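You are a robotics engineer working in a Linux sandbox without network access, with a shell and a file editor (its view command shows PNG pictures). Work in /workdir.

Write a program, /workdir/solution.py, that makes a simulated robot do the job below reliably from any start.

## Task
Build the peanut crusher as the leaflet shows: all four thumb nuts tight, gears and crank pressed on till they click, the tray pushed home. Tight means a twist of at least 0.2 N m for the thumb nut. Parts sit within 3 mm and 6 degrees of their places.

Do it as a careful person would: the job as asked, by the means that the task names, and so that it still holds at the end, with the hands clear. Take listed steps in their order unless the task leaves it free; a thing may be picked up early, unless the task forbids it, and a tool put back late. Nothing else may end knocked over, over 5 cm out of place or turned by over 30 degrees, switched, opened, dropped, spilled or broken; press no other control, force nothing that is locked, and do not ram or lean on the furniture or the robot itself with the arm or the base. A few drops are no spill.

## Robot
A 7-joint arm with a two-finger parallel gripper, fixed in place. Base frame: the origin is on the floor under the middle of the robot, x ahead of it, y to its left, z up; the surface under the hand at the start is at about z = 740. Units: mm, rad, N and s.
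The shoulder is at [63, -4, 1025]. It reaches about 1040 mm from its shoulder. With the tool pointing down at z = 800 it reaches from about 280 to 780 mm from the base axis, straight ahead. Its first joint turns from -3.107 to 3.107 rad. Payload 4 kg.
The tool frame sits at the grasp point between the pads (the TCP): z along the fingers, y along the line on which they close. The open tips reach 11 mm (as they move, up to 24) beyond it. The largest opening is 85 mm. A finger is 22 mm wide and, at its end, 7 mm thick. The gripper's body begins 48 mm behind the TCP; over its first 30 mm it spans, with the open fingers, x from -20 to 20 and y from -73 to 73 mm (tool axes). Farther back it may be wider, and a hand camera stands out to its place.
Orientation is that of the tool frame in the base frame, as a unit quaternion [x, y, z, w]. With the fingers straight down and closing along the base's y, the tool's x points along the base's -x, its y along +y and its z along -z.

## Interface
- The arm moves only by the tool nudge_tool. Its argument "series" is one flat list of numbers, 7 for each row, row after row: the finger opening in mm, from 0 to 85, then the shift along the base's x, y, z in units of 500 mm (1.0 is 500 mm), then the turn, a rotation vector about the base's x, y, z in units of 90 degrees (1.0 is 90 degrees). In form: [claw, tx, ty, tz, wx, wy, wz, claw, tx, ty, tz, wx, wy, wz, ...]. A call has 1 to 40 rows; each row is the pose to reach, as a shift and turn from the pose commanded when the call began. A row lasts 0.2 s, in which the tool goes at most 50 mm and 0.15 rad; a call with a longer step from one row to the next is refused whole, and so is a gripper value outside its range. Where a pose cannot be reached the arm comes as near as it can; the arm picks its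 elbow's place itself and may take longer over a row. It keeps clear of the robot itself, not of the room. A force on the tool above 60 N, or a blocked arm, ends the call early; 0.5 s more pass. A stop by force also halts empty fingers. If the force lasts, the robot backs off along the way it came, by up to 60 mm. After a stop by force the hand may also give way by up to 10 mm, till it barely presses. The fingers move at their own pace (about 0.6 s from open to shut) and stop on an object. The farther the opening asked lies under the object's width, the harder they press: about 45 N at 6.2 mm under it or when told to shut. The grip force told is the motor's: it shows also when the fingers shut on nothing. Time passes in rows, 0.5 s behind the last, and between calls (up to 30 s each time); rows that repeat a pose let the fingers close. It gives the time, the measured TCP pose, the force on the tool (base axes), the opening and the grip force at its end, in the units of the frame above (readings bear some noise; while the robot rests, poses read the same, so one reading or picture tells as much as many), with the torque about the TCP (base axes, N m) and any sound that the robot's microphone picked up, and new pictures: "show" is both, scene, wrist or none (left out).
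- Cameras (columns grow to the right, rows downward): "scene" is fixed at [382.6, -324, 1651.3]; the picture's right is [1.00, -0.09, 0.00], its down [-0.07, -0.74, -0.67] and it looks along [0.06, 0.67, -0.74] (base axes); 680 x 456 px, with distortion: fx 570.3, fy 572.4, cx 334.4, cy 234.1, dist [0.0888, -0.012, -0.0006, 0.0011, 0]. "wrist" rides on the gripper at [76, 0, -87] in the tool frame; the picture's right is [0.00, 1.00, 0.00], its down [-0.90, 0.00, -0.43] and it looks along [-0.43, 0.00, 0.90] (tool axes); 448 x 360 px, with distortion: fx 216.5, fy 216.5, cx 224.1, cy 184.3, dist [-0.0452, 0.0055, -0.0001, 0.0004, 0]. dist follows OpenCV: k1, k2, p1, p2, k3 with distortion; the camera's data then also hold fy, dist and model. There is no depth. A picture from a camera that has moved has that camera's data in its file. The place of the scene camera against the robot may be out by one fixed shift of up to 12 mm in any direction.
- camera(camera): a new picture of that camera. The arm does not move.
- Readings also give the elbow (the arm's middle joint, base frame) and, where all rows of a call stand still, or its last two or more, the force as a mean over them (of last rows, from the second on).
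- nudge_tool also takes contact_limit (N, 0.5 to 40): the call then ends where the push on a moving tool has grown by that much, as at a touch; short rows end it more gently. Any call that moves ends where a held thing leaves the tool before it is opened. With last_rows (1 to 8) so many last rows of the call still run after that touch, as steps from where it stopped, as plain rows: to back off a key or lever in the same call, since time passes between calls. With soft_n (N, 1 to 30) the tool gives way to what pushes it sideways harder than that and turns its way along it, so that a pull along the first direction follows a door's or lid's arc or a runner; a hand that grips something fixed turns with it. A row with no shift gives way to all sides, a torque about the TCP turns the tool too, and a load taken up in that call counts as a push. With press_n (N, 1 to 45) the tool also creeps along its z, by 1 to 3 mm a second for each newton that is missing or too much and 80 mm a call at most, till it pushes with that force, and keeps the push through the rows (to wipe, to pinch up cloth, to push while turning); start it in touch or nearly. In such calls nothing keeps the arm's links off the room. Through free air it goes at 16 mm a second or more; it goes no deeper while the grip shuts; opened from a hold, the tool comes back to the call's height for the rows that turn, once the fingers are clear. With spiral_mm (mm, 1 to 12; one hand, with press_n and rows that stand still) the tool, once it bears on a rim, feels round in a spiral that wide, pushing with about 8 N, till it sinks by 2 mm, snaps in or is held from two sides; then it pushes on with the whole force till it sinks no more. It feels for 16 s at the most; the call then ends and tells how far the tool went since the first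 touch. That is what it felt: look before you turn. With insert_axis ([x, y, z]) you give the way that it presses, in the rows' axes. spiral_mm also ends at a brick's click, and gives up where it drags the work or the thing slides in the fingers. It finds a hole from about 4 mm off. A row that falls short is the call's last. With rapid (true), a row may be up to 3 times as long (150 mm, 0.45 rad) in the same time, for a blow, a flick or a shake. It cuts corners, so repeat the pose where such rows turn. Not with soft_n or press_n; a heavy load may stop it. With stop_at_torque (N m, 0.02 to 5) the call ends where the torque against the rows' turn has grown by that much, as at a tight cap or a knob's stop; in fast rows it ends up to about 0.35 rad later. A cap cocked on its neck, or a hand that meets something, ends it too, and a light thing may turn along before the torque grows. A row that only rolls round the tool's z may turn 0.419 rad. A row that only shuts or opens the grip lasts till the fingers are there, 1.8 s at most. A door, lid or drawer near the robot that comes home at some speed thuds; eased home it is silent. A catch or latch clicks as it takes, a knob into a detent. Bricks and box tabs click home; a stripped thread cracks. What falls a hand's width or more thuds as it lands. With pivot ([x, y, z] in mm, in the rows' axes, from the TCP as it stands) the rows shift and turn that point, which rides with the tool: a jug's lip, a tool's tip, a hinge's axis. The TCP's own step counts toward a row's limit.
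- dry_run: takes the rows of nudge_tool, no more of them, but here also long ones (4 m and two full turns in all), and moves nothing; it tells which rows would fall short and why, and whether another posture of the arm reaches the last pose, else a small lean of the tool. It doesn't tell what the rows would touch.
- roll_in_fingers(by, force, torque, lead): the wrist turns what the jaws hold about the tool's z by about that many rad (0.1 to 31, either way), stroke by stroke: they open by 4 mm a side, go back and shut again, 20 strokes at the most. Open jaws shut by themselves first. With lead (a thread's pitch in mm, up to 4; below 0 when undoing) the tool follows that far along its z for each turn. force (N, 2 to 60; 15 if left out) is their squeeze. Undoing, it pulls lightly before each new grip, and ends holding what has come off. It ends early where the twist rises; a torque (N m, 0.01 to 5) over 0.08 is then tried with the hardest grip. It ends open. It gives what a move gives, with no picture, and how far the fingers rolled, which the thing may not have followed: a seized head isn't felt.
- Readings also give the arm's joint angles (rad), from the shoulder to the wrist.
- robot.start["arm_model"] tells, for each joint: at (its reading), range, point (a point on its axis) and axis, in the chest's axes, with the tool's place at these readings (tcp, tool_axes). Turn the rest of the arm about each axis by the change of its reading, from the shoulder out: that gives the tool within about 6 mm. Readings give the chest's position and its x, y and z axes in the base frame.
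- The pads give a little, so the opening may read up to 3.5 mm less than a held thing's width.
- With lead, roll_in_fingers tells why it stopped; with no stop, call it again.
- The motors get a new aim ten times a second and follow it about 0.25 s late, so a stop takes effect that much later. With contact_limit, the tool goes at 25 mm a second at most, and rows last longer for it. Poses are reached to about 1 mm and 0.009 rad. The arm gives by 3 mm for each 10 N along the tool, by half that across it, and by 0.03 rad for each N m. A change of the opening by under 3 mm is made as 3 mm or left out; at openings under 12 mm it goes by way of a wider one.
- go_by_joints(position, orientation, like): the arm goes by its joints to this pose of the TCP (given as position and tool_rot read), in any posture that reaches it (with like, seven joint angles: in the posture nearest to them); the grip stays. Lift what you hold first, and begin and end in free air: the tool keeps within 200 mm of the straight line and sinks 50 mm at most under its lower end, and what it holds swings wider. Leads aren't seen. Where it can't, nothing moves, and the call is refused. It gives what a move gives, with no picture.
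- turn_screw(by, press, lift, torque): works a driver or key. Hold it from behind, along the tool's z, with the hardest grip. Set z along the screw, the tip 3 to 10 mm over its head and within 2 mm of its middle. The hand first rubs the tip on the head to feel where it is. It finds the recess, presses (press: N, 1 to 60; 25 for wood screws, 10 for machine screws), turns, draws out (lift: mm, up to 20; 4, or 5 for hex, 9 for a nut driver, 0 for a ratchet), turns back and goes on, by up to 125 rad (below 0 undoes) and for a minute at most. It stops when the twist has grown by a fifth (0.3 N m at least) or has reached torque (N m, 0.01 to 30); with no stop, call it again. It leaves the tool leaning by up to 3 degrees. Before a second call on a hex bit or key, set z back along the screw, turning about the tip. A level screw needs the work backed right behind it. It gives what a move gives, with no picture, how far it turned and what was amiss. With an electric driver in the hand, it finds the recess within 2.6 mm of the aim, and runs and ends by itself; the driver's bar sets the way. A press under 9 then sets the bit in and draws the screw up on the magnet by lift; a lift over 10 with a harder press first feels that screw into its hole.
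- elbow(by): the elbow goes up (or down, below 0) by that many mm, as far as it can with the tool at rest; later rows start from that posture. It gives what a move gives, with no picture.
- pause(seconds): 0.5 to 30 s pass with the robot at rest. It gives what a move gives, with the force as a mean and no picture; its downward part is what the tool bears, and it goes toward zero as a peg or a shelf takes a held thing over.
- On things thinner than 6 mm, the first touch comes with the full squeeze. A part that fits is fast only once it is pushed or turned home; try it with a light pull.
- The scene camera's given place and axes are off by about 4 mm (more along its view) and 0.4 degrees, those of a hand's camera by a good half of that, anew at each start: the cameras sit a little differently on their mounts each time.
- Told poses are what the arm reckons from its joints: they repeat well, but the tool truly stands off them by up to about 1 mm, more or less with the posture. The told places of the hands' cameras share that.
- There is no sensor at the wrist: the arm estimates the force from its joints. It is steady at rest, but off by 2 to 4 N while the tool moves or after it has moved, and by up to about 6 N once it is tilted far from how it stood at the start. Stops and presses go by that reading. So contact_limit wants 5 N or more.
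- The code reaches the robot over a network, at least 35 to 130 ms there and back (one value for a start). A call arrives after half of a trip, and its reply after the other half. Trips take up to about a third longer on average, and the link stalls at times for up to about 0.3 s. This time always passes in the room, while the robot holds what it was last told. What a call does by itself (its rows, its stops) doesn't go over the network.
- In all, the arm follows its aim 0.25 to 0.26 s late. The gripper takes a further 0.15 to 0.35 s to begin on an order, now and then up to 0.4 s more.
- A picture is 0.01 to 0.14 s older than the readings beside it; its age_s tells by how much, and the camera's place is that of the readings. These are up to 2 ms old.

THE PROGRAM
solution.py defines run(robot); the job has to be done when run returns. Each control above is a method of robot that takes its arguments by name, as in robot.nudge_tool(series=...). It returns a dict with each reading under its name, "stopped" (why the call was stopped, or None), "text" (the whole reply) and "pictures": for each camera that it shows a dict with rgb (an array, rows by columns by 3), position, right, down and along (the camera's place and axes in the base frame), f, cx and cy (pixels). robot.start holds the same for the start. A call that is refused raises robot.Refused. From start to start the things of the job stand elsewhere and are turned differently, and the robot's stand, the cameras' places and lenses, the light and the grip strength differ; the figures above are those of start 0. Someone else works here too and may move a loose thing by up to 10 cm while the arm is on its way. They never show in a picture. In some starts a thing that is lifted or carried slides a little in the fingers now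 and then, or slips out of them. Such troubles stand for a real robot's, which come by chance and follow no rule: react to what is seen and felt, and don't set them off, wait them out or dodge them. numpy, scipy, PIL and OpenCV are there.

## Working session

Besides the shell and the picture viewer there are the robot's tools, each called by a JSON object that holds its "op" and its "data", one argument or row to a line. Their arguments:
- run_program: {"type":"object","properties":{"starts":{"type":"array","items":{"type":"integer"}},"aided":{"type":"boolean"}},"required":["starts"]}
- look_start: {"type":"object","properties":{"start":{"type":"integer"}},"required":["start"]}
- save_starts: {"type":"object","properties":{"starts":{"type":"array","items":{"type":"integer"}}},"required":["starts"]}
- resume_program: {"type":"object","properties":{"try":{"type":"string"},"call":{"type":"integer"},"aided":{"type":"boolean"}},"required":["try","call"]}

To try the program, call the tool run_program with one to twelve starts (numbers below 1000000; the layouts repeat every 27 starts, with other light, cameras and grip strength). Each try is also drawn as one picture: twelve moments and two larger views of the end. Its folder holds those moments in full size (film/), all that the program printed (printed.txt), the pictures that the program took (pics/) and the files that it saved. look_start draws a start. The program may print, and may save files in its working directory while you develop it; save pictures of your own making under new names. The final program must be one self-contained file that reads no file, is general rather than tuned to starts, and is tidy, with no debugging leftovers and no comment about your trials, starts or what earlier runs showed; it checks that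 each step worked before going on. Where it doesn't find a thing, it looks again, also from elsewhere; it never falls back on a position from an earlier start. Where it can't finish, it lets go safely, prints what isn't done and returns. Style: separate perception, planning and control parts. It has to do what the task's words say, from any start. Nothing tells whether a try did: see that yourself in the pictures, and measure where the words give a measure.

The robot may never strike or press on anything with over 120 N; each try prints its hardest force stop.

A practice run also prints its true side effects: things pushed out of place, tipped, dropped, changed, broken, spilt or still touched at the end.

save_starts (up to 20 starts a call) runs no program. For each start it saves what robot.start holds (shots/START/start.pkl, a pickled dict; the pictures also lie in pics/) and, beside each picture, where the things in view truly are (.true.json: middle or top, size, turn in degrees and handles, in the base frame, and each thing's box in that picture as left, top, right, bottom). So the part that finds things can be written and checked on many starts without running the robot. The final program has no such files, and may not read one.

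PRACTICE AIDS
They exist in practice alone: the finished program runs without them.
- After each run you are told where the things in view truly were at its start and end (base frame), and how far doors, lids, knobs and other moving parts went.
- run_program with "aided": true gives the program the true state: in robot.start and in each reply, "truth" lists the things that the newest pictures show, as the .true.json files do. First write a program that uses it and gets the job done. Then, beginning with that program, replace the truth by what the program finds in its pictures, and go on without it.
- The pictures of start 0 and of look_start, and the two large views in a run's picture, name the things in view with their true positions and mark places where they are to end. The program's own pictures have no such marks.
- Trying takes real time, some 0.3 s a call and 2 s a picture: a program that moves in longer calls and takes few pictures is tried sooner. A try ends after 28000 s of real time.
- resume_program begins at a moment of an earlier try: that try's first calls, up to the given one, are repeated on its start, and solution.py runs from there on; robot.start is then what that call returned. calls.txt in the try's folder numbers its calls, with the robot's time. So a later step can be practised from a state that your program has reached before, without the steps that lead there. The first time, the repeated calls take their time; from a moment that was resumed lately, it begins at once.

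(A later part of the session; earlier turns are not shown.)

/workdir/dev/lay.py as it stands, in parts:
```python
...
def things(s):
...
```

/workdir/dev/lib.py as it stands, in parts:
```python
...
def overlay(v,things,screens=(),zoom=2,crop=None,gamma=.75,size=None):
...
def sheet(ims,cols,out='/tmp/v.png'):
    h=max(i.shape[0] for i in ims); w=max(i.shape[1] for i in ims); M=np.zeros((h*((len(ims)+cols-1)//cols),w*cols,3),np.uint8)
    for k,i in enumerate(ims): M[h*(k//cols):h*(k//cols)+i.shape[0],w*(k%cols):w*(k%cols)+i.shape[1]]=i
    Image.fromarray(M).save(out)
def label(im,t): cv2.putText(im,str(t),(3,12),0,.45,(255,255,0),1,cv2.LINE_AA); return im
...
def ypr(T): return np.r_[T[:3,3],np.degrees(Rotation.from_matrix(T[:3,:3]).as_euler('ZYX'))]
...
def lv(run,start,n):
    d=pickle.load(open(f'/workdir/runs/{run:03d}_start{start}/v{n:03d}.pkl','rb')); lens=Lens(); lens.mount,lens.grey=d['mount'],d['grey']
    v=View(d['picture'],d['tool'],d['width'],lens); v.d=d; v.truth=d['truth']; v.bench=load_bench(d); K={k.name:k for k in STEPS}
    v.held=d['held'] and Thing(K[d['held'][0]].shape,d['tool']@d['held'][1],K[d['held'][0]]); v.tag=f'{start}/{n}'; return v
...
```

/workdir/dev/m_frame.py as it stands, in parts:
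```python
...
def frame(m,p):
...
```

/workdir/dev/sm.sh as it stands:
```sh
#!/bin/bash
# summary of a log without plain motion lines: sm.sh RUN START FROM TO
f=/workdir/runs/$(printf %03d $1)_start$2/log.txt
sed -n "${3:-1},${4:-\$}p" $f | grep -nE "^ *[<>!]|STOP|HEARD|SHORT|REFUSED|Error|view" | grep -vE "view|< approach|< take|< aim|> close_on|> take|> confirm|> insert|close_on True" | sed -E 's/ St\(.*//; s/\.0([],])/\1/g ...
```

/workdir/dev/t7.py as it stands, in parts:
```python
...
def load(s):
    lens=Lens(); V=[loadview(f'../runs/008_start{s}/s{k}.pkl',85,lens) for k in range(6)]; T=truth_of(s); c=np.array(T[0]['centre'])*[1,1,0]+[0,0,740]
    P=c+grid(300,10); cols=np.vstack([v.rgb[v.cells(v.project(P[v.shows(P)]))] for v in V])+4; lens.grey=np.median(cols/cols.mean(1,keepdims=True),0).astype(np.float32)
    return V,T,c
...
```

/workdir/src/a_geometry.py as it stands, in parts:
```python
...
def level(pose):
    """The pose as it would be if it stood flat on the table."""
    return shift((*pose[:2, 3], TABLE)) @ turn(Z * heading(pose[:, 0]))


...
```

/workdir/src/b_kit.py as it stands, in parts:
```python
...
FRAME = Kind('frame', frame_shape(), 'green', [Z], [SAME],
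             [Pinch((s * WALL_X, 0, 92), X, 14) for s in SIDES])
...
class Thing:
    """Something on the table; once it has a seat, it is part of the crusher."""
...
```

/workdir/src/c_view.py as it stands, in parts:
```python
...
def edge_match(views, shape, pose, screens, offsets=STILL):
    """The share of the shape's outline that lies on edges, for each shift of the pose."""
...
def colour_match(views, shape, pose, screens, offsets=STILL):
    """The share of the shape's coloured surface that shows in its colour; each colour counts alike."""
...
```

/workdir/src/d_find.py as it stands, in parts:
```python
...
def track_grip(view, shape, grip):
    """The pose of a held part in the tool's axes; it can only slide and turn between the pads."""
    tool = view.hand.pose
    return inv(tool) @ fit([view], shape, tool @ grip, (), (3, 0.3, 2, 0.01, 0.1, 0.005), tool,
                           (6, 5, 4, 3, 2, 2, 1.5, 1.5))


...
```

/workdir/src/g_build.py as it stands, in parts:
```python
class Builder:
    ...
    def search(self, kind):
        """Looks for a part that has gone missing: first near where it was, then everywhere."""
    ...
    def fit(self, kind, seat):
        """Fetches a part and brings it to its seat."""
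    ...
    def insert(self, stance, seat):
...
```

```bash
cd /workdir/dev && cat only_survey.py; cat m1.py; cat mockbot.py; cat errs.py | head -30; grep -A22 -m1 "> drag" ../runs/024_start117/log.txt | sed -E 's/ St\(.*//; s/\.0([],])/\1/g; s/, /,/g; s/ q\[.*\]//' | cut -c1-170
```

```text
def _b(self):
    self.persist(self.survey)
    self.look_from(self.arm.tool @ shift(-20*Z))
Builder.build = _b
import os,pickle,sys; os.environ['OMP_NUM_THREADS']=os.environ['OPENBLAS_NUM_THREADS']='1'
s=int(sys.argv[1]); os.makedirs(f'/tmp/mock/{s}',exist_ok=True); os.chdir(f'/tmp/mock/{s}')
exec(''.join(open(f).read() for f in sorted(__import__('glob').glob('/workdir/src/[a-z]_*.py'))))
sight=lambda v,t,s,l:t.pose
track_frame=lambda v,b,s:b.frame.pose
track_grip=lambda v,s,g:g
is_seated=lambda v,p,s:True
def _survey(self):
    d=pickle.load(open(f'/workdir/benches/{s}.pkl','rb')); K={k.name:k for k in STEPS+[FRAME]}; b=self.bench
    b.things=[Thing(K[n].shape,p,K[n]) if n in K else Thing(LEAFLET if n=='leaflet' else ROLLER_REST,p) for n,p,_ in d['things']]; b.frame=b.things[0]; b.mark_out()
Builder.survey=_survey
exec(open('/workdir/dev/suffix.py').read().replace("_wrap(_G, 'sight'","0 and _wrap(_G, 'sight'").replace("_wrap(_G, 'track","0 and _wrap(_G, 'track").replace("_wrap(_G, 'is_s","0 and _wrap(_G, 'is_s").replace('Arm.look = _look','')); exec(open('/workdir/dev/mockbot.py').read())
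m=Mock(pickle.load(open(f'/workdir/shots/{s}/start.pkl','rb'))); cur={}; hits=[]
_c=Builder.close_on
def close_on(self,t,st): cur['w']=st.hold.width; cur['t']=t; return _c(self,t,st)
Builder.close_on=close_on
_rel=Builder.release
def release(self,*a): cur['w']=0; return _rel(self,*a)
Builder.release=release
_dr=Builder.drag
def drag(self,*a): cur['drag']=1; _dr(self,*a); cur['drag']=cur['w']=0
Builder.drag=drag
_pr=Builder.press
def press(self,p): cur['press']=p; _pr(self,p); cur['press']=None
Builder.press=press
m.hold=lambda:cur.get('w')
def watch(T,why):
    b=_S['builder']; things=[t for t in b.bench.things if not (t is cur.get('t') and cur.get('w')) and t is not cur.get('press') and not(cur.get('drag') and t.kind is FRAME)]
    H=touched(T,m.w,things,0) if why!='touch' else set()
    H={h for h in H if min(sh.distance(apply(inv(T),h.skin)).min() for sh in (hand_shape(round(m.w)),WRIST))<0}
    if b.held and why!='touch':
        P=apply(T,b.held.skin); H|={t for t in things if norm(t.centre-P[0])<400 and t.shape.distance(apply(inv(t.pose),P)).min()<-1}
        if P[:,2].min()<TABLE-1.5: _L('   TABLE HIT')
    for h in H: hits.append((why,h.kind.name if h.kind else 'fixed')); _L('   HIT',why,_d(h),_ypr(T))
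    if not within(b.bench.fence,apply(T,WRIST.corners)).all(): hits.append((why,'fence'))
m.watch=watch
run(m)
import collections; L=open('log.txt').read()
print(s,'t',round(m.t),'calls',_S['calls'],'cpu',round(_tm.process_time()),'aside',L.count('> set_aside'),'drag',L.count('> drag'),'refused',L.count('REFUSED'),'short',L.count('SHORT'),dict(collections.Counter(hits)))
# kinematic stand-in for the robot (exec'd after the program)
LIM=np.array([3.107,2.24,3.107,2.57,3.107,2.09,3.107])
def ik(q,T):
    q=q.copy()
    for _ in range(12):
        P=tool_pose(q); e=np.r_[(T-P)[:3,3]/300,turn_between(P,T)]
        if norm(e)<2e-4: break
        J=np.column_stack([np.r_[(Q-P)[:3,3]/300,turn_between(P,Q)]/1e-4 for Q in (tool_pose(q+1e-4*d) for d in np.eye(7))])
        free=np.ones(7,bool)
        for _ in range(3):
            Jf=J*free; d=Jf.T@np.linalg.solve(Jf@Jf.T+1e-4*np.eye(6),e); bad=(abs(q+d)>LIM)&free
            if not bad.any(): break
            free&=~bad
        q=np.clip(q+d*min(1,.3/abs(d).max()),-LIM,LIM)
    return q
class Mock:
    class Refused(Exception): pass
    def __init__(s,start): s.start=start; s.q=np.array(start['joint angles']); s.w=85; s.t=0; s.pic=start['pictures']['wrist']; s.watch=lambda T,why:None; s.hold=lambda:None; s.mount=inv(rigid(Rotation.from_quat(start['tool_rot']).as_matrix(),start['position']))@camera_pose(s.pic)
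    def reply(s,**k):
        T=tool_pose(s.q); return dict(dict(position=T[:3,3].round(1).tolist(),tool_rot=Rotation.from_matrix(T[:3,:3]).as_quat().tolist(),gripper_width=round(s.w,1),force=[],time=s.t,text='',stopped=None),**{'joint angles':s.q.tolist()},**k)
    def camera(s,camera):
        C=tool_pose(s.q)@s.mount; return dict(pictures={camera:dict(s.pic,right=C[:3,0],down=C[:3,1],along=C[:3,2],position=C[:3,3])})
    def nudge_tool(s,series,contact_limit=None,rapid=False,**k):
        R=np.reshape(series,(-1,7)); assert len(R)<=40; T0=prev=tool_pose(s.q); s.t+=.5+.2*len(R); x={}; poses=[]
        for r in R:
            T=rigid((turn(r[4:]*np.pi/2)@T0)[:3,:3],T0[:3,3]+r[1:4]*500)
            if not near(prev,T,150 if rapid else 50,.15): raise s.Refused('step')
            prev=T; poses.append(T)
        if R[0,0]<s.w-.5: s.w=max(R[0,0],s.hold() or 0)
        else: s.w=R[0,0]
        for T in poses:
            s.q=ik(s.q,T); s.watch(tool_pose(s.q),'touch' if contact_limit or 'rapid' in k else 'rows')
            if not near(tool_pose(s.q),T,3,.03): x['text']='out of reach'; break
        return s.reply(**x,**({'heard':'snap'} if len(R)==3 and norm(R[0,1:4])*500>20 and norm(R[2,1:4])<1e-6 else {}))
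    def go_by_joints(s,position,orientation,like):
        T=rigid(Rotation.from_quat(orientation).as_matrix(),position); q=ik(nearest_posture(T,np.array(like)),T)
        if not near(tool_pose(q),T,2,.02): raise s.Refused('reach')
        P=[tool_pose(j) for j in np.linspace(s.q,q,int(abs(q-s.q).max()/.06)+2)]
        if min(p[2,3] for p in P)<min(P[0][2,3],P[-1][2,3])-50: raise s.Refused('sinks')
        for p in P: s.watch(p,'joints')
        s.t+=1+abs(q-s.q).max(); s.q=q; return s.reply()
    def roll_in_fingers(s,**k):
        s.q=ik(s.q,shift(-4.5*Z)@tool_pose(s.q)); s.t+=170; s.w=36; return s.reply(stopped='the twist rose to the torque')
import re,glob,numpy as np,sys
R=[]
for f in glob.glob(f'/workdir/runs/{sys.argv[1]}_*/log.txt'):
    prev=None
    for l in open(f):
        m=re.search(r'#\d+ t\d+ (\d+)r o\d+ d(\[.*?\]) err(\[.*?\])',l)
        if m and 'STOP' not in l and 'SHORT' not in l:
            d,e=np.array(eval(m[2])),np.array(eval(m[3]))
            if abs(e).max()<2.5 and abs(d).max()>0:
                if prev is not None: R.append((np.linalg.norm(d),*e,*prev,*d,'contact' in l))
                prev=e; continue
            if abs(d).max()==0: continue
        if '#' in l: prev=None
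R=np.array(R)
for lo,hi in((0,.7),(.7,1.2),(1.2,3),(3,20),(20,60),(60,900)):
    S=R[(R[:,0]>=lo)&(R[:,0]<hi)]; print(lo,hi,len(S),'rms',np.sqrt((S[:,1:4]**2).mean(0)).round(2),'slope on prev',[(np.polyfit(S[:,4+k],S[:,1+k],1)[0]).round(2) for k in range(3)],'resid',[(S[:,1+k]-np.polyval(np.polyfit(S[:,4+k],S[:,1+k],1),S[:,4+k])).std().round(2) for k in range(3)])
 > drag Move(frame@[528.3,238.4,740.1,94.7,0,-0]
  #22 t67 4r o32 d[0,0,0] err[0.1,-0.1,0.1]  p[524.3,239,922.3] F[-1,-0.6,0.1] w32.1
  #23 t68 2r o32 d[0,0,12.5] err[-0.1,-0.5,-0.3]  p[524.2,238.5,934.5] F[-2.5,-2,0] w32.1
  #24 t73 JOINTS err[0.1,0.1,-0.3] dq0.06  p[524.6,281.4,934.2] F[-1.3,-1.8,0.1] w32.1
  #25 t75 JOINTS err[0.2,0,-0.1] dq0.01  p[524.2,288.8,914.9] F[-2,-0.5,1.2] w32.1
  view 10
  < track_frame [527.8,237.7,740,94.8,0.1,0.2] (0.1s) q 0.72 TRUE [528,240,805] yaw 95.0 err [0.1,-2.2,0.5]
  > close_on frame@[527.8,237.7,740,94.8,0.1,0.2]
   #27 t76 3r o32 d[-0.6,-0.7,-42.4] err[-0.2,0,-0.5]  p[523.4,288.1,872] F[0.7,-2,1.4] w32.1
   #28 t78 5r o32 d[0.2,-0,-29.5] err[-0.4,-0.2,0.4] {'contact_limit': 10} p[523.2,287.9,842.9] F[-1.5,-1.1,1.1] w32.1
   #29 t79 2r o32 d[0.4,0.2,-0.4] err[0.2,0,0] {'contact_limit': 10} p[523.8,288.1,842.5] F[-0.6,0.9,1.3] w32.1
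   #30 t81 4r o7 d[0,0,0] err[-0.1,0.1,-0.1]  p[523.7,288.2,842.4] F[-1.4,0.4,2.1] w14.0
  < close_on True (0.0s) 
  #31 t86 24r o7 d[16,-139,9.1] err[2.2,-6.5,-7.4]  p[541.9,142.7,844.1] F[3.7,-4.9,-12.8] w21.9
  #32 t87 2r o7 d[0,0,-7] err[0.2,0.3,7]  p[542.1,143,844.1] F[-0.9,-6,-2.3] w20.8
  #33 t89 4r o32 d[0,0,0] err[0,-0.1,-0.1]  p[542.1,142.9,844] F[-3.3,-0.1,-0.1] w31.6
  #34 t91 5r o32 d[0,0.6,70] err[-2.2,6.8,0.8]  p[539.9,150.3,914.8] F[-0.6,0.2,-1.2] w31.6
  view 11
  < track_frame None (0.1s) 
 ! drag Setback the frame is not where it was
! arrange Setback the frame is not where it was
> search_frame
 #36 t92 5r o32 d[-0.1,0.6,70] err[0.4,0.1,0.6]  p[540.2,151,985.4] F[-1.1,-0.2,-1.2] w31.6
```

```bash
cd /workdir/dev && grep -A32 -m1 "> set_aside catch" ../runs/024_start116/log.txt | sed -E 's/\.0([],])/\1/g; s/, /,/g; s/ q\[[^]]*\]//g; s/ +/ /g' | cut -c1-230
```

```text
 > set_aside catch tray@[720.4,145.1,740.1,10.4,-0,-0] arr(5240,3)
 < plan_shift Move(catch tray@[720.4,145.1,740.1,10.4,-0,-0] St([710.3,200.5,782.4,10.4,0,180] o20 c0.2 b[]) St([269.5,538.2,782.3,70.4,0,180] o20 c5.6 b[])) (0.4s) 
 > take catch tray@[720.4,145.1,740.1,10.4,-0,-0]
 < plan_shift Move(catch tray@[720.4,145.1,740.1,10.4,-0,-0] St([710.3,200.5,782.4,10.4,0,180] o20 c0.2 b[]) St([269.5,538.2,782.3,70.4,0,180] o20 c5.6 b[])) (0.5s) 
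 #22 t69 4r o20 d[0,0,0] err[-0.2,0.6,-0.2] p[572.1,248.4,922.1] F[-0.9,-0.3,4.2] w19.9
 #23 t72 JOINTS err[-0.1,-0.7,0.2] dq0.11 p[639.5,233.5,936.3] F[0,-0.4,2.5] w19.9
 #24 t75 JOINTS err[-0.1,-0.4,-0] dq0.17 p[683.5,215.8,934.4] F[0.6,-1.9,3.5] w19.9
 #25 t78 JOINTS err[-0.3,-0,0.8] dq0.04 p[710,200.5,868.4] F[-1.2,-0.2,2.6] w19.9
 #26 t79 2r o20 d[0.3,0,-16] err[0.7,0.2,-0.5] p[711,200.7,851.9] F[2.1,-0.5,2.3] w19.9
 view 10
 < sight [720.6,144.6,740.1,9.9,0,-0] (0.6s) q 0.68 moved [0.1,-0.5,-0] TRUE [722,132,760] yaw 9.0 err [0.9,-0.4,0.1]
 < plan_shift Move(catch tray@[720.6,144.6,740.1,9.9,0,-0] St([711,200.1,782.4,9.9,0,180] o20 c0.0 b[]) St([269.7,538.8,782.3,69.9,0,180] o20 c5.5 b[])) (0.4s) 
 < approach Move(catch tray@[720.6,144.6,740.1,9.9,0,-0] St([711,200.1,782.4,9.9,0,180] o20 c0.0 b[]) St([269.7,538.8,782.3,69.9,0,180] o20 c5.5 b[])) (1.5s) 
 > close_on catch tray@[720.6,144.6,740.1,9.9,0,-0] St([711,200.1,782.4,9.9,0,180] o20 c0.0 b[])
 #28 t81 3r o20 d[-0,-0.6,-39.5] err[-0.7,-0.3,-0.3] p[710.3,199.8,812.1] F[0,1.4,3.3] w19.9
 #29 t83 5r o20 d[0.7,0.3,-29.7] err[-0.2,-0.2,0.3] {'contact_limit': 10} p[710.8,199.9,782.7] F[-0.3,0.3,2.7] w19.9
 #30 t84 2r o20 d[0.2,0.2,-0.3] err[0,-0.1,-0.2] {'contact_limit': 10} p[711,200,782.2] F[0,-0.5,2.3] w19.9
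 #31 t86 4r o0 d[0,0,0] err[0.4,0.1,-0.3] p[711.4,200.1,781.9] F[-0.3,-0.6,2.3] w2.9
 < close_on True (0.0s) 
 #32 t88 4r o0 d[-0.4,0,30.5] err[0.2,0.9,0] p[711.2,201,812.4] F[-0.1,0,2] w2.9
 < take Move(catch tray@[720.6,144.6,740.1,9.9,0,-0] St([711,200.1,782.4,9.9,0,180] o20 c0.0 b[]) St([269.7,538.8,782.3,69.9,0,180] o20 c5.5 b[])) (1.5s) 
 > put_down St([269.7,538.8,782.3,69.9,0,180] o20 c5.5 b[])
 #33 t89 5r o0 d[0,0,104.4] err[0,-0.3,0.6] p[711.2,200.7,917.4] F[0.3,0.8,2.2] w2.9
 #34 t94 22r o0 d[-441.5,338.1,-103.9] err[-0.6,-0.5,0.2] p[269.1,538.3,813.7] F[1.2,-0.1,2.5] w2.9
 view 11
 < track_grip [-0,56.5,41.8,-0.2,0.1,179.6] (0.0s) q 0.58 slid [0.41,0.22,-0.02] [-0.4,0.1,-0.2]
 #36 t96 2r o0 d[0.7,0.7,-19.5] err[0.4,-0,-0.4] p[270.2,539,793.8] F[0.9,-1.7,4.7] w2.9
 #37 t97 5r o0 d[-0.4,0,-14.6] err[0.6,1.2,2.8] {'contact_limit': 6} p[270.4,540.2,782] F[-0.4,-2.4,10.1] w2.9
 #38 t99 4r o20 d[0,0,0] err[-1,-1.2,-2.8] p[269.4,539,779.2] F[1.2,-0.2,1.7] w19.9
 #39 t101 5r o20 d[0.2,-0,70] err[0,0.4,0.1] p[269.6,539.4,849.3] F[-1.3,1.3,1.1] w19.9
 < plan_arrangement Move(frame@[575.2,249.1,739.9,-44.7,-0,0] St([539.3,284.7,842.4,45.3,-0,180] o32 c0.1 b[]) St([585.8,302.9,842.5,-4.2,0,180] o32 c0.1 b[])) (12.4s) 
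 > drag Move(frame@[575.2,249.1,739.9,-44.7,-0,0] St([539.3,284.7,842.4,45.3,-0,180] o32 c0.1 b[]) St([585.8,302.9,842.5,-4.2,0,180] o32 c0.1 b[])) [582.1,252.5,740,-94.2,0,0]
 #40 t115 4r o32 d[0,0,0] err[0.1,-0.2,-0.4] p[269.7,539.2,848.9] F[-1.3,1.3,1.1] w31.9
```

```bash
cd /workdir/dev && cat > /tmp/a.py <<'E'
import pickle,glob
last=None
for f in sorted(glob.glob('/workdir/runs/024_start116/v*.pkl')):
    d=pickle.load(open(f,'rb')); T=[(t['centre'],t['yaw']) for t in d['truth'] if 'tray' in t['name']]
    if T and T!=last: print(f[-8:],d['call'],T); last=T
E
python3 /tmp/a.py; grep -h -A14 "> drag" ../runs/024_start11[3456]/log.txt | grep -E "> drag|r o7 d\[[^0]|r o7 d\[0\.[1-9]" | sed -E 's/ St\(.*\)\)//; s/\.0([],])/\1/g; s/, /,/g; s/ q\[.*\]//' | cut -c1-170; sed -n 1,25p lay.py
```

```text
v000.pkl 2 [([722.0, 132.0, 760.0], 9.0)]
v011.pkl 35 [([334.0, 514.0, 791.0], 70.0)]
v012.pkl 43 [([335.0, 516.0, 760.0], 70.0)]
v044.pkl 248 [([263.0, 548.0, 760.0], 71.0)]
v045.pkl 258 [([255.0, 551.0, 760.0], 71.0)]
 > drag Move(frame@[565.8,267.1,739.7,38.2,0,-0.1] [555.1,261.6,740,-92.1,0,0]
  #32 t97 21r o7 d[30.9,75.5,8.2] err[4.1,1.3,-4.6]  p[561.1,313.4,846.9] F[8.6,2.5,-16.4] w23.5
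 > drag Move(frame@[579.8,266.8,740.2,-72.3,0,-0] [558.2,255.7,740,-92.8,0,0]
  #51 t153 5r o7 d[-4.2,-8.2,9] err[1.3,1.4,-8.5]  p[562,307.5,843] F[6.2,3.1,-14.7] w18.0
 > drag Move(frame@[567.7,256.2,740,-84,-0,0] [560,252.3,740,-93.2,0,0]
  #71 t209 4r o7 d[-1,-3.9,9.8] err[0.6,-1,-8.2]  p[563.4,301.7,843.3] F[5.1,1.1,-14.5] w14.7
 > drag Move(frame@[659.6,186.5,739.7,-48.6,0.1,0.1] [633,178.1,740,-122.7,0,0]
 > drag Move(frame@[651.2,173.3,740,-108.3,0,0] [626.2,198.6,740,-110.7,0,0]
  #73 t196 5r o7 d[-24.2,26,8.9] err[0.9,-4.2,-7.5]  p[609.2,147.2,844] F[4.1,-6.5,-12.4] w14.5
 > drag Move(frame@[575.2,249.1,739.9,-44.7,-0,0] [582.1,252.5,740,-94.2,0,0]
  #50 t129 9r o7 d[45.7,18.3,8.4] err[2,-0.6,-5.9]  p[587.8,302.3,845.6] F[3.5,0.5,-10.9] w18.8
 > drag Move(frame@[593.5,251.8,740,-83,-0,0] [584.5,247.6,740,-94.7,0,0]
  #68 t179 4r o7 d[1.5,-3.8,9] err[0.5,0.8,-8.2]  p[589.2,298.7,843.3] F[4.5,1.9,-10.6] w16.0
import json,numpy as np,os,pickle
def things(s):
    out=[]
    for k in (s%27,s%27+27):
        for f in ('scene','wrist'):
            p=f'/workdir/shots/{k}/pics/000_{f}.true.json'
            if os.path.exists(p):
                for t in json.load(open(p))['things']:
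                    if not any(o['name']==t['name'] and o['centre']==t['centre'] for o in out): out.append(t)
    return out
if __name__=='__main__':
  import collections
  R=collections.defaultdict(list)
  for s in range(27):
    T=things(s); f=[t for t in T if t['name']=='crusher frame'][0]; c=np.array(f['centre'][:2])-[60,0]; az=np.degrees(np.arctan2(c[1],c[0]))
    P=np.array([t['centre'][:2] for t in T])-[60,0]; A=np.degrees(np.arctan2(P[:,1],P[:,0])); r=np.hypot(*P.T)
    print(s,len(T),'frame r %d az %d rel %d'%(np.hypot(*c),az,(f['yaw']-az+180)%360-180),'az %d..%d r %d..%d'%(A.min(),A.max(),r.min(),r.max()),[(t['name'].split()[-1],int(x)) for t,x in zip(T,r) if x>725])
```

```bash
cd /workdir/dev && ls ../runs/024_start116 | grep -v "^v0" ; python3 - <<'E'
import re
for l in open('/workdir/runs/024_start116/log.txt'):
    m=re.search(r'#(\d+) .* p\[(.*?)\] F\[(.*?)\]',l)
    if m:
        p=eval(m[2])
        if (p[0]-300)**2+(p[1]-530)**2<190**2 and int(m[1])>44: print(re.sub(r' +',' ',l)[:170].rstrip())
E
./sm.sh 24 116 | tail -22
```

```text
calls.txt
film
film.png
log.txt
pics
printed.txt
solution.py
start.pkl
 #80 t211 JOINTS err[0.1, 1.0, 0.7] dq0.01 p[486.9, 537.6, 839.4] F[1.6, -1.8, 2.5] w39.1 q[0.9, 1.1, 0.0, 0.7, -0.0, 1.4, -1.4]
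 #82 t213 3r o39 d[-0.5, -2.5, -40.6] err[-0.1, -0.7, -0.7] p[486.3, 534.4, 798.1] F[0.4, -0.3, 3.8] w39.1 q[0.9, 1.1, 0.0, 0.7, -0.0, 1.3, -1.5]
 #83 t215 5r o39 d[0.1, 0.8, -29.3] err[0.2, -0.6, -0.1] {'contact_limit': 10} p[486.6, 534.6, 768.7] F[-0.4, -0.8, 4.4] w39.1 q[0.9, 1.2, 0.0, 0.7, -0.0, 1.2, -1.5]
 #84 t216 2r o39 d[-0.2, 0.6, 0.1] err[-0.6, 0.2, 0.3] {'contact_limit': 10} p[485.8, 535.4, 769.1] F[-0.4, -2.5, 3.5] w39.1 q[0.9, 1.2, 0.0, 0.7, -0.0, 1.2, -1.5]
 #85 t217 2r o39 d[0.6, -0.2, -0.3] err[0.8, 0.2, -0.8] {'contact_limit': 10} p[487.2, 535.4, 768.0] F[0.1, -2.7, 3.2] w39.1 q[0.9, 1.2, 0.0, 0.7, -0.0, 1.2, -1.5]
 #86 t218 2r o39 d[-0.8, -0.2, 0.8] err[-0.6, 0.2, 0.5] {'contact_limit': 10} p[485.8, 535.4, 769.3] F[0.5, -2.1, 2.4] w39.1 q[0.9, 1.2, 0.0, 0.7, -0.0, 1.2, -1.5]
 #87 t220 4r o14 d[0.0, 0.0, 0.0] err[0.0, -0.2, 0.0] p[485.8, 535.2, 769.3] F[-0.1, -0.8, 3.4] w20.7 q[0.9, 1.2, 0.0, 0.8, -0.0, 1.2, -1.5]
 #88 t221 3r o14 d[0.6, -0.0, 29.5] err[-0.1, 0.1, 0.0] p[486.3, 535.3, 798.8] F[0.3, -1.1, 1.7] w20.7 q[0.9, 1.1, 0.0, 0.7, -0.0, 1.3, -1.5]
 #165 t339 JOINTS err[-0.3, 0.1, -0.3] dq0.02 p[384.4, 359.8, 851.0] F[-1.1, -1.0, 3.5] w53.6 q[0.8, 0.6, 0.0, 1.7, -0.0, 0.9, -1.7]
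 #167 t341 3r o53 d[0.5, 0.6, -39.6] err[0.2, 0.2, -0.3] p[385.1, 360.6, 811.1] F[0.4, -0.6, 4.5] w53.6 q[0.8, 0.7, 0.0, 1.7, -0.0, 0.8, -1.7]
 #169 t344 2r o53 d[0.1, 0.5, -0.0] err[-0.1, 0.5, 0.4] {'contact_limit': 10} p[384.8, 360.9, 781.8] F[-0.3, -0.9, 4.6] w53.6 q[0.9, 0.7, 0.0, 1.7, -0.0, 0.7, -1.7]
 #171 t346 2r o53 d[0.1, 0.5, -0.4] err[-0.0, 0.1, -0.4] {'contact_limit': 10} p[384.9, 360.5, 781.0] F[-1.7, 0.6, 4.3] w53.6 q[0.8, 0.7, 0.0, 1.7, -0.0, 0.7, -1.7]
 #172 t348 4r o28 d[0.0, 0.0, 0.0] err[-0.1, 0.0, 0.0] p[384.8, 360.5, 781.0] F[-1.7, 0.6, 4.4] w34.8 q[0.8, 0.7, 0.0, 1.7, -0.0, 0.7, -1.7]
 #173 t349 4r o28 d[0.1, -0.1, 30.4] err[0.1, 0.0, 0.0] p[385.0, 360.4, 811.4] F[-1.1, -1.1, -0.9] w34.8 q[0.9, 0.7, 0.0, 1.7, -0.0, 0.8, -1.7]
 #207 t410 JOINTS err[0.3, -0.3, 0.3] dq0.02 p[211.7, 533.6, 843.7] F[1.3, -2.3, 4.0] w34.0 q[1.3, 0.8, -0.0, 1.4, 0.0, 1.0, 0.2]
 #208 t411 2r o34 d[-0.3, 0.3, -3.2] err[-0.7, 0.2, -0.2] p[210.7, 534.1, 840.3] F[-0.1, -2.5, 3.2] w34.0 q[1.3, 0.8, -0.0, 1.4, 0.0, 1.0, 0.2]
 #210 t412 3r o34 d[1.3, 0.7, -39.5] err[0.1, 0.1, 0.1] p[212.1, 534.9, 800.9] F[0.3, 0.0, 2.8] w34.0 q[1.3, 0.8, -0.0, 1.4, 0.0, 0.9, 0.2]
 #211 t414 5r o34 d[-0.2, -0.1, -30.1] err[0.5, -0.3, -0.5] {'contact_limit': 10} p[212.4, 534.5, 770.3] F[-0.4, -1.4, 5.2] w34.0 q[1.3, 0.9, -0.0, 1.4, 0.0, 0.8, 0.1]
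 #212 t416 2r o34 d[-0.5, 0.3, 0.5] err[-0.7, 0.0, -0.5] {'contact_limit': 10} p[211.2, 534.8, 770.3] F[-0.2, -1.8, 5.1] w34.0 q[1.3, 0.9, -0.0, 1.4, 0.0, 0.8, 0.1]
 #213 t416 2r o34 d[0.7, -0.0, 0.5] err[0.5, 0.2, 0.9] {'contact_limit': 10} p[212.4, 535.0, 771.7] F[-0.2, -2.2, 4.7] w34.0 q[1.3, 0.9, -0.0, 1.4, 0.0, 0.8, 0.1]
 #214 t418 2r o34 d[-0.5, -0.2, -0.9] err[-0.1, 0.1, -0.6] {'contact_limit': 10} p[211.8, 534.9, 770.2] F[1.4, -0.9, 4.1] w34.0 q[1.3, 0.9, -0.0, 1.4, 0.0, 0.8, 0.1]
 #215 t419 4r o9 d[0.0, 0.0, 0.0] err[0.0, 0.0, 0.1] p[211.8, 534.9, 770.3] F[1.2, -2.1, 4.1] w16.0 q[1.3, 0.9, -0.0, 1.4, 0.0, 0.8, 0.1]
 #216 t421 4r o9 d[0.1, -0.1, 30.5] err[0.4, 0.0, 0.2] p[212.3, 534.8, 801.0] F[-0.5, 0.8, 1.5] w16.0 q[1.3, 0.8, -0.0, 1.4, 0.0, 0.9, 0.2]
 #217 t422 2r o9 d[0.0, 0.0, 18.7] err[-0.1, -0.3, 0.1] p[212.2, 534.5, 819.8] F[0.2, -1.4, 1.4] w16.0 q[1.3, 0.8, -0.0, 1.4, 0.0, 0.9, 0.2]
 #247 t466 JOINTS err[-0.5, -0.4, -0.6] dq0.01 p[430.6, 466.7, 837.8] F[1.2, -0.8, 3.5] w42.4 q[0.9, 0.9, -0.0, 1.2, 0.0, 1.1, -0.6]
 #249 t468 3r o42 d[0.7, 0.1, -39.5] err[0.3, 0.2, 0.5] p[431.6, 467.0, 798.8] F[-0.1, -0.2, 3.0] w42.4 q[0.9, 0.9, -0.0, 1.2, 0.0, 1.0, -0.6]
 #250 t470 5r o42 d[-0.3, -0.2, -30.5] err[-0.3, 0.2, 0.2] {'contact_limit': 10} p[431.0, 467.0, 768.5] F[0.4, -0.8, 4.7] w42.4 q[0.9, 1.0, -0.0, 1.2, 0.0, 0.9, -0.6]
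 #251 t471 2r o42 d[0.3, -0.2, -0.2] err[0.9, 0.2, 0.3] {'contact_limit': 10} p[432.2, 467.0, 768.6] F[-0.7, -0.8, 3.9] w42.4 q[0.9, 1.0, -0.0, 1.2, 0.0, 0.9, -0.6]
 #252 t472 2r o42 d[-0.9, -0.2, -0.3] err[-0.2, 0.0, 0.0] {'contact_limit': 10} p[431.1, 466.8, 768.3] F[1.3, -1.0, 3.0] w42.4 q[0.9, 1.0, -0.0, 1.3, 0.0, 0.9, -0.6]
 #253 t474 4r o17 d[0.0, 0.0, 0.0] err[0.0, 0.0, 0.0] p[431.1, 466.8, 768.3] F[1.3, -0.9, 2.9] w24.3 q[0.9, 1.0, -0.0, 1.3, 0.0, 0.9, -0.6]
 #254 t475 3r o17 d[0.2, -0.0, 30.0] err[-0.3, -0.4, -0.1] p[431.0, 466.4, 798.2] F[-0.5, -1.3, 2.1] w24.3 q[0.9, 0.9, -0.0, 1.2, 0.0, 1.0, -0.6]
 #255 t476 2r o17 d[0.0, 0.0, 24.0] err[0.2, 0.0, -0.4] p[431.2, 466.4, 821.8] F[-0.7, -0.9, 4.6] w24.3 q[0.9, 0.9, -0.0, 1.2, 0.0, 1.0, -0.6]
 #276 t723 JOINTS err[-0.2, -0.3, -0.2] dq0.01 p[411.5, 467.3, 1041.2] F[-1.3, -2.1, 2.9] w85.1 q[0.7, 0.6, -0.0, 1.1, -0.5, 1.4, 2.0]
 #298 t754 JOINTS err[-0.4, -0.4, 0.2] dq0.04 p[333.6, 470.9, 1041.6] F[-2.7, -2.7, 1.9] w85.1 q[0.7, 0.5, -0.0, 1.3, -0.5, 1.3, 2.1]
398: < track_frame [592.1,248.4,740.2,-87.4,0,-0.1] q 0.67  yaw -88.0 err [1.2,-0.6,0.7]
401: #241 t457 8r o9 d[-0.2,-0.4,-25.9] err[0.6,-0.1,4.4] {'contact_limit': 8} p[588.9,298.5,881.5] F[-0.6,0.1,5.1] w16.0 STOP r 8: touch
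406: < track_frame [592.1,248.1,740.1,-87.5,0.1,-0.1] q 0.65  yaw -88.0 err [1.1,-0.9,0.6]
407: < is_seated True q 0.74 off [-0.1,0,1.1] [-0.6,0.2,0]  yaw -88.0 err [1,-0.5,-0.1]
408:> fit thumb nut [50.5,48,124,0,0,0]
414: < sight [431.3,466.8,740.2,0.1,0,0] q 0.74 moved [0.2,-0.4,0.1]  yaw 59.0 err [1.3,-0.2,0.7]
430: < track_grip [0.7,0.3,26.8,90,-0.2,179.5] q 0.66 slid [0.52,0.34,-1.29] [0.2,-0.5,0]
431: < track_frame [591.1,248.3,740.1,-87.1,0,0] q 0.69  yaw -88.0 err [0,-0.7,0.6]
434: #260 t483 5r o17 d[-0.2,-0.3,-14] err[0.3,0.1,10.1] {'contact_limit': 6} p[640.9,201.1,898] F[1.7,-0.3,-0.2] w23.9 STOP r 2: touch
435: > tighten
438: #263 t680 roll_in_fingers9.477 {'by': 31,'lead': 1.1,'torque': 0.3} p[642.3,201,894.5] F[-0.2,-0.4,4.5] w35.9 STOP the twist at the wrist rose to the torque asked fo
441: ! tighten Setback the thumb nut did not take on its stud
442: ! insert Setback the thumb nut did not take on its stud
443:! fit Setback the thumb nut did not take on its stud
444:> search thumb nut
451: < find_parts [] 
456: < find_parts [] 
467: < find_parts [] 
480: < find_parts [] 
495: < find_parts [thumb nut@[1170.6,-234.9,740,0,0,0],thumb nut@[1006.8,-94.4,752.1,85.2,-90,-162.1]] 
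496:! search Impasse can't find a thumb nut
497:> retire
```

```bash
cd /workdir/dev && grep -h -B2 "roll_in" ../runs/024_start11[3-7]/log.txt | grep "#" | sed -E 's/\.0([],])/\1/g; s/, /,/g; s/ q\[[^]]*\]//; s/\{[^}]*\}//; s/ +/ /g; s/stopped in row/r/' | cut -c1-135; grep -m2 -i "roll" ../runs/024_start116/calls.txt | cut -c1-400; ./sm.sh 24 114 | tail -24
```

```text
 #274 t550 5r o17 d[-0.3,-0.3,-13.9] err[0.1,0.3,11.7] p[609.3,202.8,899] F[0.4,1,-2.5] w24.4 STOP r 3: the force on the tool changed b
 #275 t613 roll_in_fingers14.661 p[609.7,202,896.2] F[1.4,0.7,-1.5] w36.7
 #276 t674 roll_in_fingers12.566 p[610.5,202.8,893.5] F[2.2,-1.1,-1.3] w36.1
 #277 t739 roll_in_fingers10.542 p[610,202,890.8] F[0.4,0.6,-0.1] w36.3 STOP the twist at the wrist rose to the torque asked for
 #218 t364 5r o17 d[-0,1,-14.1] err[-0.2,-1,12.1] p[632.5,16.3,899.7] F[0.8,-0.2,3.9] w25.0 STOP r 3: the force on the tool changed by 
 #219 t429 roll_in_fingers17.977 p[632,18.5,896.5] F[-0.5,1.9,3.2] w36.7
 #220 t489 roll_in_fingers12.566 p[632.7,18,894.6] F[-0.6,1,2.6] w35.9
 #221 t556 roll_in_fingers11.449 p[632.7,17.9,892.5] F[-2.4,0.9,0.6] w36.3 STOP the twist at the wrist rose to the torque asked for
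 #240 t580 5r o17 d[-0,0.1,-14.3] err[0.1,-0.1,11.8] p[574.8,93.7,898.9] F[-0.3,0.1,2.7] w23.8 STOP r 3: the force on the tool changed 
 #241 t641 roll_in_fingers15.01 p[573.8,94,894.6] F[-1.2,-0.5,0.4] w35.5
 #242 t712 roll_in_fingers15.708 p[575.7,93.7,890.5] F[-1,0.3,2.1] w36.3
 #243 t762 roll_in_fingers6.789 p[575.2,93.7,889.3] F[-2.5,-1.8,-0.6] w35.1 STOP the twist at the wrist rose to the torque asked for
 #260 t483 5r o17 d[-0.2,-0.3,-14] err[0.3,0.1,10.1] p[640.9,201.1,898] F[1.7,-0.3,-0.2] w23.9 STOP r 2: the force on the tool changed 
 #261 t546 roll_in_fingers15.184 p[641.9,201.3,897.6] F[0.2,-2.6,3.5] w35.9
 #262 t618 roll_in_fingers15.708 p[642.7,201.1,895.5] F[-0.9,0,2.9] w35.9
 #263 t680 roll_in_fingers9.477 p[642.3,201,894.5] F[-0.2,-0.4,4.5] w35.9 STOP the twist at the wrist rose to the torque asked for
261 545.6 s roll_in_fingers
262 617.9 s roll_in_fingers
369: #218 t364 5r o17 d[0,1,-14.1] err[-0.2,-1,12.1] {'contact_limit': 6} p[632.5,16.3,899.7] F[0.8,-0.2,3.9] w25.0 STOP r 3: touch
370: > tighten
373: #221 t556 roll_in_fingers11.449 {'by': 31,'lead': 1.1,'torque': 0.3} p[632.7,17.9,892.5] F[-2.4,0.9,0.6] w36.3 STOP the twist at the wrist rose to the torque asked f
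378: < track_frame [643.5,86,739.9,-142.6,0,0] q 0.68  yaw -143.0 err [0.5,1,0.4]
379: < is_seated True q 0.64 off [0.3,1,2.8] [-0.7,-0.3,0]  yaw 11.0 err [-0.5,1.2,0.4]
380:> fit thumb nut [50.5,-48,124,0,0,0]
385: < sight [329.5,477.5,740.2,0.4,0,0] q 0.72 moved [1,-0.5,0.1]  yaw 1.0 err [-0.5,0.5,0.7]
402: < track_grip [0.3,0.3,27,90,0.1,178.8] q 0.74 slid [0.46,0.33,-1.93] [-0.1,-1.2,0]
403: < track_frame [644.3,85.8,739.2,-142.3,0,0] q 0.45  yaw -143.0 err [1.3,0.8,-0.3]
406: #240 t580 5r o17 d[0,0.1,-14.3] err[0.1,-0.1,11.8] {'contact_limit': 6} p[574.8,93.7,898.9] F[-0.3,0.1,2.7] w23.8 STOP r 3: touch
407: > tighten
410: #243 t762 roll_in_fingers6.789 {'by': 31,'lead': 1.1,'torque': 0.3} p[575.2,93.7,889.3] F[-2.5,-1.8,-0.6] w35.1 STOP the twist at the wrist rose to the torque asked 
415: < track_frame None 
416: ! confirm Setback the frame is not where it was
417: ! tighten Setback the frame is not where it was
418: ! insert Setback the frame is not where it was
419:! fit Setback the frame is not where it was
420:> search_frame
427:> fit thumb nut [50.5,-48,124,0,0,0]
428: > arrange
429: < plan_arrangement None 
430: ! arrange Impasse there is no room to work on the frame
431:! fit Impasse there is no room to work on the frame
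432:> retire
```

```bash
cd /workdir/dev && cat > /tmp/a.py <<'E'
exec(open('/workdir/dev/lib.py').read())
import re
ims=[]
for s in (113,114,116,117):
    L=open(f'/workdir/runs/024_start{s}/log.txt').read()
    ns=[int(n) for n in re.findall(r'view (\d+)\n(?:.*track_grip.*\n)? *< track_frame',L)]
    out=[]
    for n in ns:
        v=lv(24,s,n); b=v.bench; fitted=[t for t in b.things if t.seat is not None]
        scr=fitted+([v.held] if v.held else [])
        p=fit([v],FRAME.shape,level(b.frame.pose),scr,(8,8,.5,.002,.002,.1),reaches=(8,6,5,4,3,3,2,2,1.5,1.5))
        e,c=edge_match([v],FRAME.shape,p,scr)[0],colour_match([v],FRAME.shape,p,scr)[0]
        C=b.crusher; h=[v.held] if v.held else []
        p2=fit([v],C,level(b.frame.pose),h,(8,8,.5,.002,.002,.1),reaches=(8,6,5,4,3,3,2,2,1.5,1.5))
        e2,c2=edge_match([v],C,p2,h)[0],colour_match([v],C,p2,h)[0]
        if len(fitted)>4: print(s,n,len(fitted),v.held and v.held.kind.name,f'e {e:.2f} c {c:.2f} | e {e2:.2f} c {c2:.2f}',ypr(p)[[0,1,3]],ypr(p2)[[0,1,3]])
        if s==114 and n in ns[-2:]: ims.append(label(overlay(v,[Thing(FRAME.shape,p)],scr,1.4),v.tag))
sheet(ims,2)
E
python3 /tmp/a.py
```

```text
113 34 5 None e 0.67 c 0.58 | e 0.67 c 0.58 [563.01 252.03 -90.32] [563.18 251.93 -90.17]
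113 36 5 long silver roller e 0.58 c 0.53 | e 0.62 c 0.61 [563.21 252.52 -90.37] [563.36 252.45 -90.24]
113 37 6 None e 0.59 c 0.55 | e 0.59 c 0.62 [564.58 252.63 -90.25] [564.58 252.63 -90.27]
113 39 6 clamp bar e 0.65 c 0.75 | e 0.64 c 0.66 [563.13 252.49 -90.11] [563.12 252.59 -90.2 ]
113 40 7 None e 0.67 c 0.70 | e 0.68 c 0.64 [563.26 251.99 -90.26] [563.41 252.   -90.2 ]
113 42 7 clamp bar e 0.63 c 0.68 | e 0.63 c 0.60 [563.5  251.75 -90.52] [563.3  251.3  -90.26]
113 43 8 None e 0.65 c 0.65 | e 0.67 c 0.57 [563.64 251.61 -90.5 ] [563.73 251.58 -90.38]
113 50 8 thumb nut e 0.67 c 0.81 | e 0.66 c 0.61 [562.68 252.2  -90.14] [562.68 252.28 -90.16]
113 51 9 None e 0.64 c 0.77 | e 0.64 c 0.64 [562.97 251.96 -90.53] [562.98 252.13 -90.28]
113 53 9 thumb nut e 0.61 c 0.40 | e 0.63 c 0.49 [563.34 252.09 -90.3 ] [562.89 252.49 -90.35]
114 29 5 None e 0.73 c 0.58 | e 0.74 c 0.55 [ 643.25   85.36 -142.69] [ 643.31   85.37 -142.71]
114 31 5 long silver roller e 0.67 c 0.49 | e 0.67 c 0.59 [ 642.39   86.74 -142.75] [ 642.61   86.57 -142.66]
114 32 6 None e 0.68 c 0.50 | e 0.69 c 0.61 [ 643.39   85.69 -142.71] [ 643.54   85.95 -142.55]
114 34 6 clamp bar e 0.63 c 0.50 | e 0.66 c 0.60 [ 642.88   86.62 -142.98] [ 643.01   86.57 -142.95]
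114 35 7 None e 0.69 c 0.47 | e 0.71 c 0.50 [ 643.79   86.37 -142.61] [ 643.64   86.31 -142.68]
114 37 7 clamp bar e 0.65 c 0.49 | e 0.74 c 0.63 [ 642.44   85.84 -142.18] [ 642.58   84.99 -142.8 ]
114 38 8 None e 0.72 c 0.47 | e 0.71 c 0.54 [ 642.5    84.89 -142.69] [ 643.02   85.54 -142.78]
114 40 8 thumb nut e 0.66 c 0.57 | e 0.66 c 0.52 [ 643.19   85.87 -142.66] [ 643.13   86.04 -142.73]
114 41 9 None e 0.68 c 0.74 | e 0.70 c 0.60 [ 643.54   85.98 -142.56] [ 643.44   85.85 -142.53]
114 43 9 thumb nut e 0.69 c 0.45 | e 0.69 c 0.51 [ 644.31   85.84 -142.34] [ 643.56   85.99 -142.54]
114 44 10 None e 0.70 c 0.40 | e 0.73 c 0.52 [ 644.2    85.77 -142.6 ] [ 644.19   85.99 -142.73]
116 34 5 None e 0.65 c 0.54 | e 0.67 c 0.55 [591.64 248.08 -87.13] [591.63 248.08 -87.17]
116 36 5 long silver roller e 0.61 c 0.51 | e 0.64 c 0.62 [590.43 248.56 -87.4 ] [590.51 248.65 -87.3 ]
116 37 6 None e 0.64 c 0.55 | e 0.64 c 0.65 [591.78 248.59 -87.24] [591.73 248.63 -87.25]
116 39 6 clamp bar e 0.67 c 0.72 | e 0.67 c 0.66 [591.42 248.79 -87.19] [591.41 248.75 -87.24]
116 40 7 None e 0.67 c 0.68 | e 0.67 c 0.64 [591.37 248.91 -87.41] [591.29 249.2  -87.36]
116 42 7 clamp bar e 0.68 c 0.69 | e 0.69 c 0.57 [592.13 248.38 -87.43] [592.07 248.22 -87.31]
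116 43 8 None e 0.67 c 0.68 | e 0.69 c 0.63 [592.07 248.13 -87.51] [591.97 248.13 -87.36]
116 45 8 thumb nut e 0.69 c 0.79 | e 0.70 c 0.62 [591.05 248.29 -87.1 ] [591.03 248.43 -87.17]
117 30 5 None e 0.70 c 0.57 | e 0.72 c 0.58 [ 583.29  196.02 -127.63] [ 583.36  196.04 -127.61]
117 32 5 long silver roller e 0.64 c 0.56 | e 0.66 c 0.60 [ 582.76  196.54 -127.78] [ 582.85  196.46 -127.7 ]
117 33 6 None e 0.65 c 0.57 | e 0.67 c 0.64 [ 583.59  195.79 -127.74] [ 583.54  195.78 -127.74]
117 35 6 clamp bar e 0.71 c 0.52 | e 0.70 c 0.63 [ 583.33  196.67 -127.53] [ 583.72  196.41 -127.52]
117 36 7 None e 0.70 c 0.64 | e 0.71 c 0.65 [ 583.32  196.2  -127.54] [ 583.55  196.13 -127.43]
```

View /tmp/v.png

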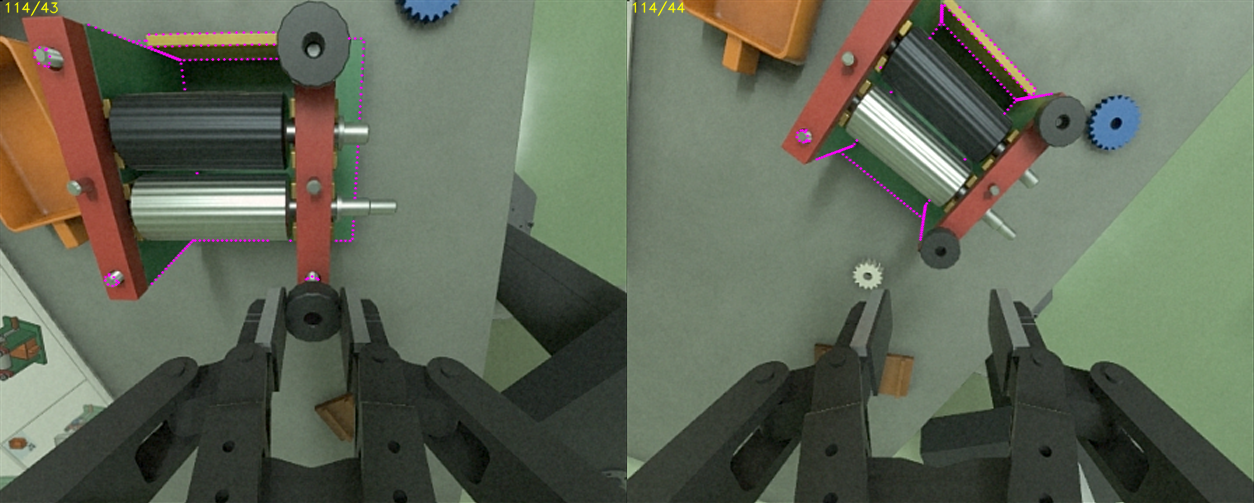

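```bash
cd /workdir/dev && cat > /tmp/a.py <<'E'
import sys; sys.path.insert(0,'/workdir/dev')
from lay import *
for s in range(27):
    T=things(s); o=[]
    for t in T:
        c=np.array(t['centre'][:2])-[60,0]; r=np.hypot(*c); az=np.degrees(np.arctan2(c[1],c[0]))
        if r>730: o.append(f"{t['name'].split()[-1]} {r:.0f}/{(t['yaw']-az+90)%180-90:.0f}")
    print(s,len(T),'; '.join(o))
E
python3 /tmp/a.py
```

```text
0 16 nut 855/47; nut 747/-46; gear 813/20
1 17 hopper 950/-21; nut 770/0
2 19 hopper 830/-35; tray 787/-57
3 22 
4 16 
5 18 hopper 753/-5
6 16 hopper 844/47; tray 737/36
7 16 hopper 842/40; tray 809/-56
8 16 hopper 899/65
9 16 bar 819/15; nut 799/-52
10 16 bar 730/-84; hopper 792/28
11 16 
12 16 hopper 748/-88
13 16 bar 777/-48; nut 769/-30
14 16 hopper 856/51; tray 760/-32
15 16 
16 16 bar 757/-4
17 16 bar 777/59; hopper 894/-62
18 16 hopper 831/39; tray 741/-63
19 16 hopper 752/-31
20 16 hopper 887/30
21 16 bar 740/6; hopper 747/-52
22 16 hopper 955/29; tray 808/-53; nut 749/-7
23 16 hopper 965/-82; tray 745/28
24 16 bar 751/-36; hopper 813/-39; tray 770/-49
25 16 hopper 853/25
26 16 
```

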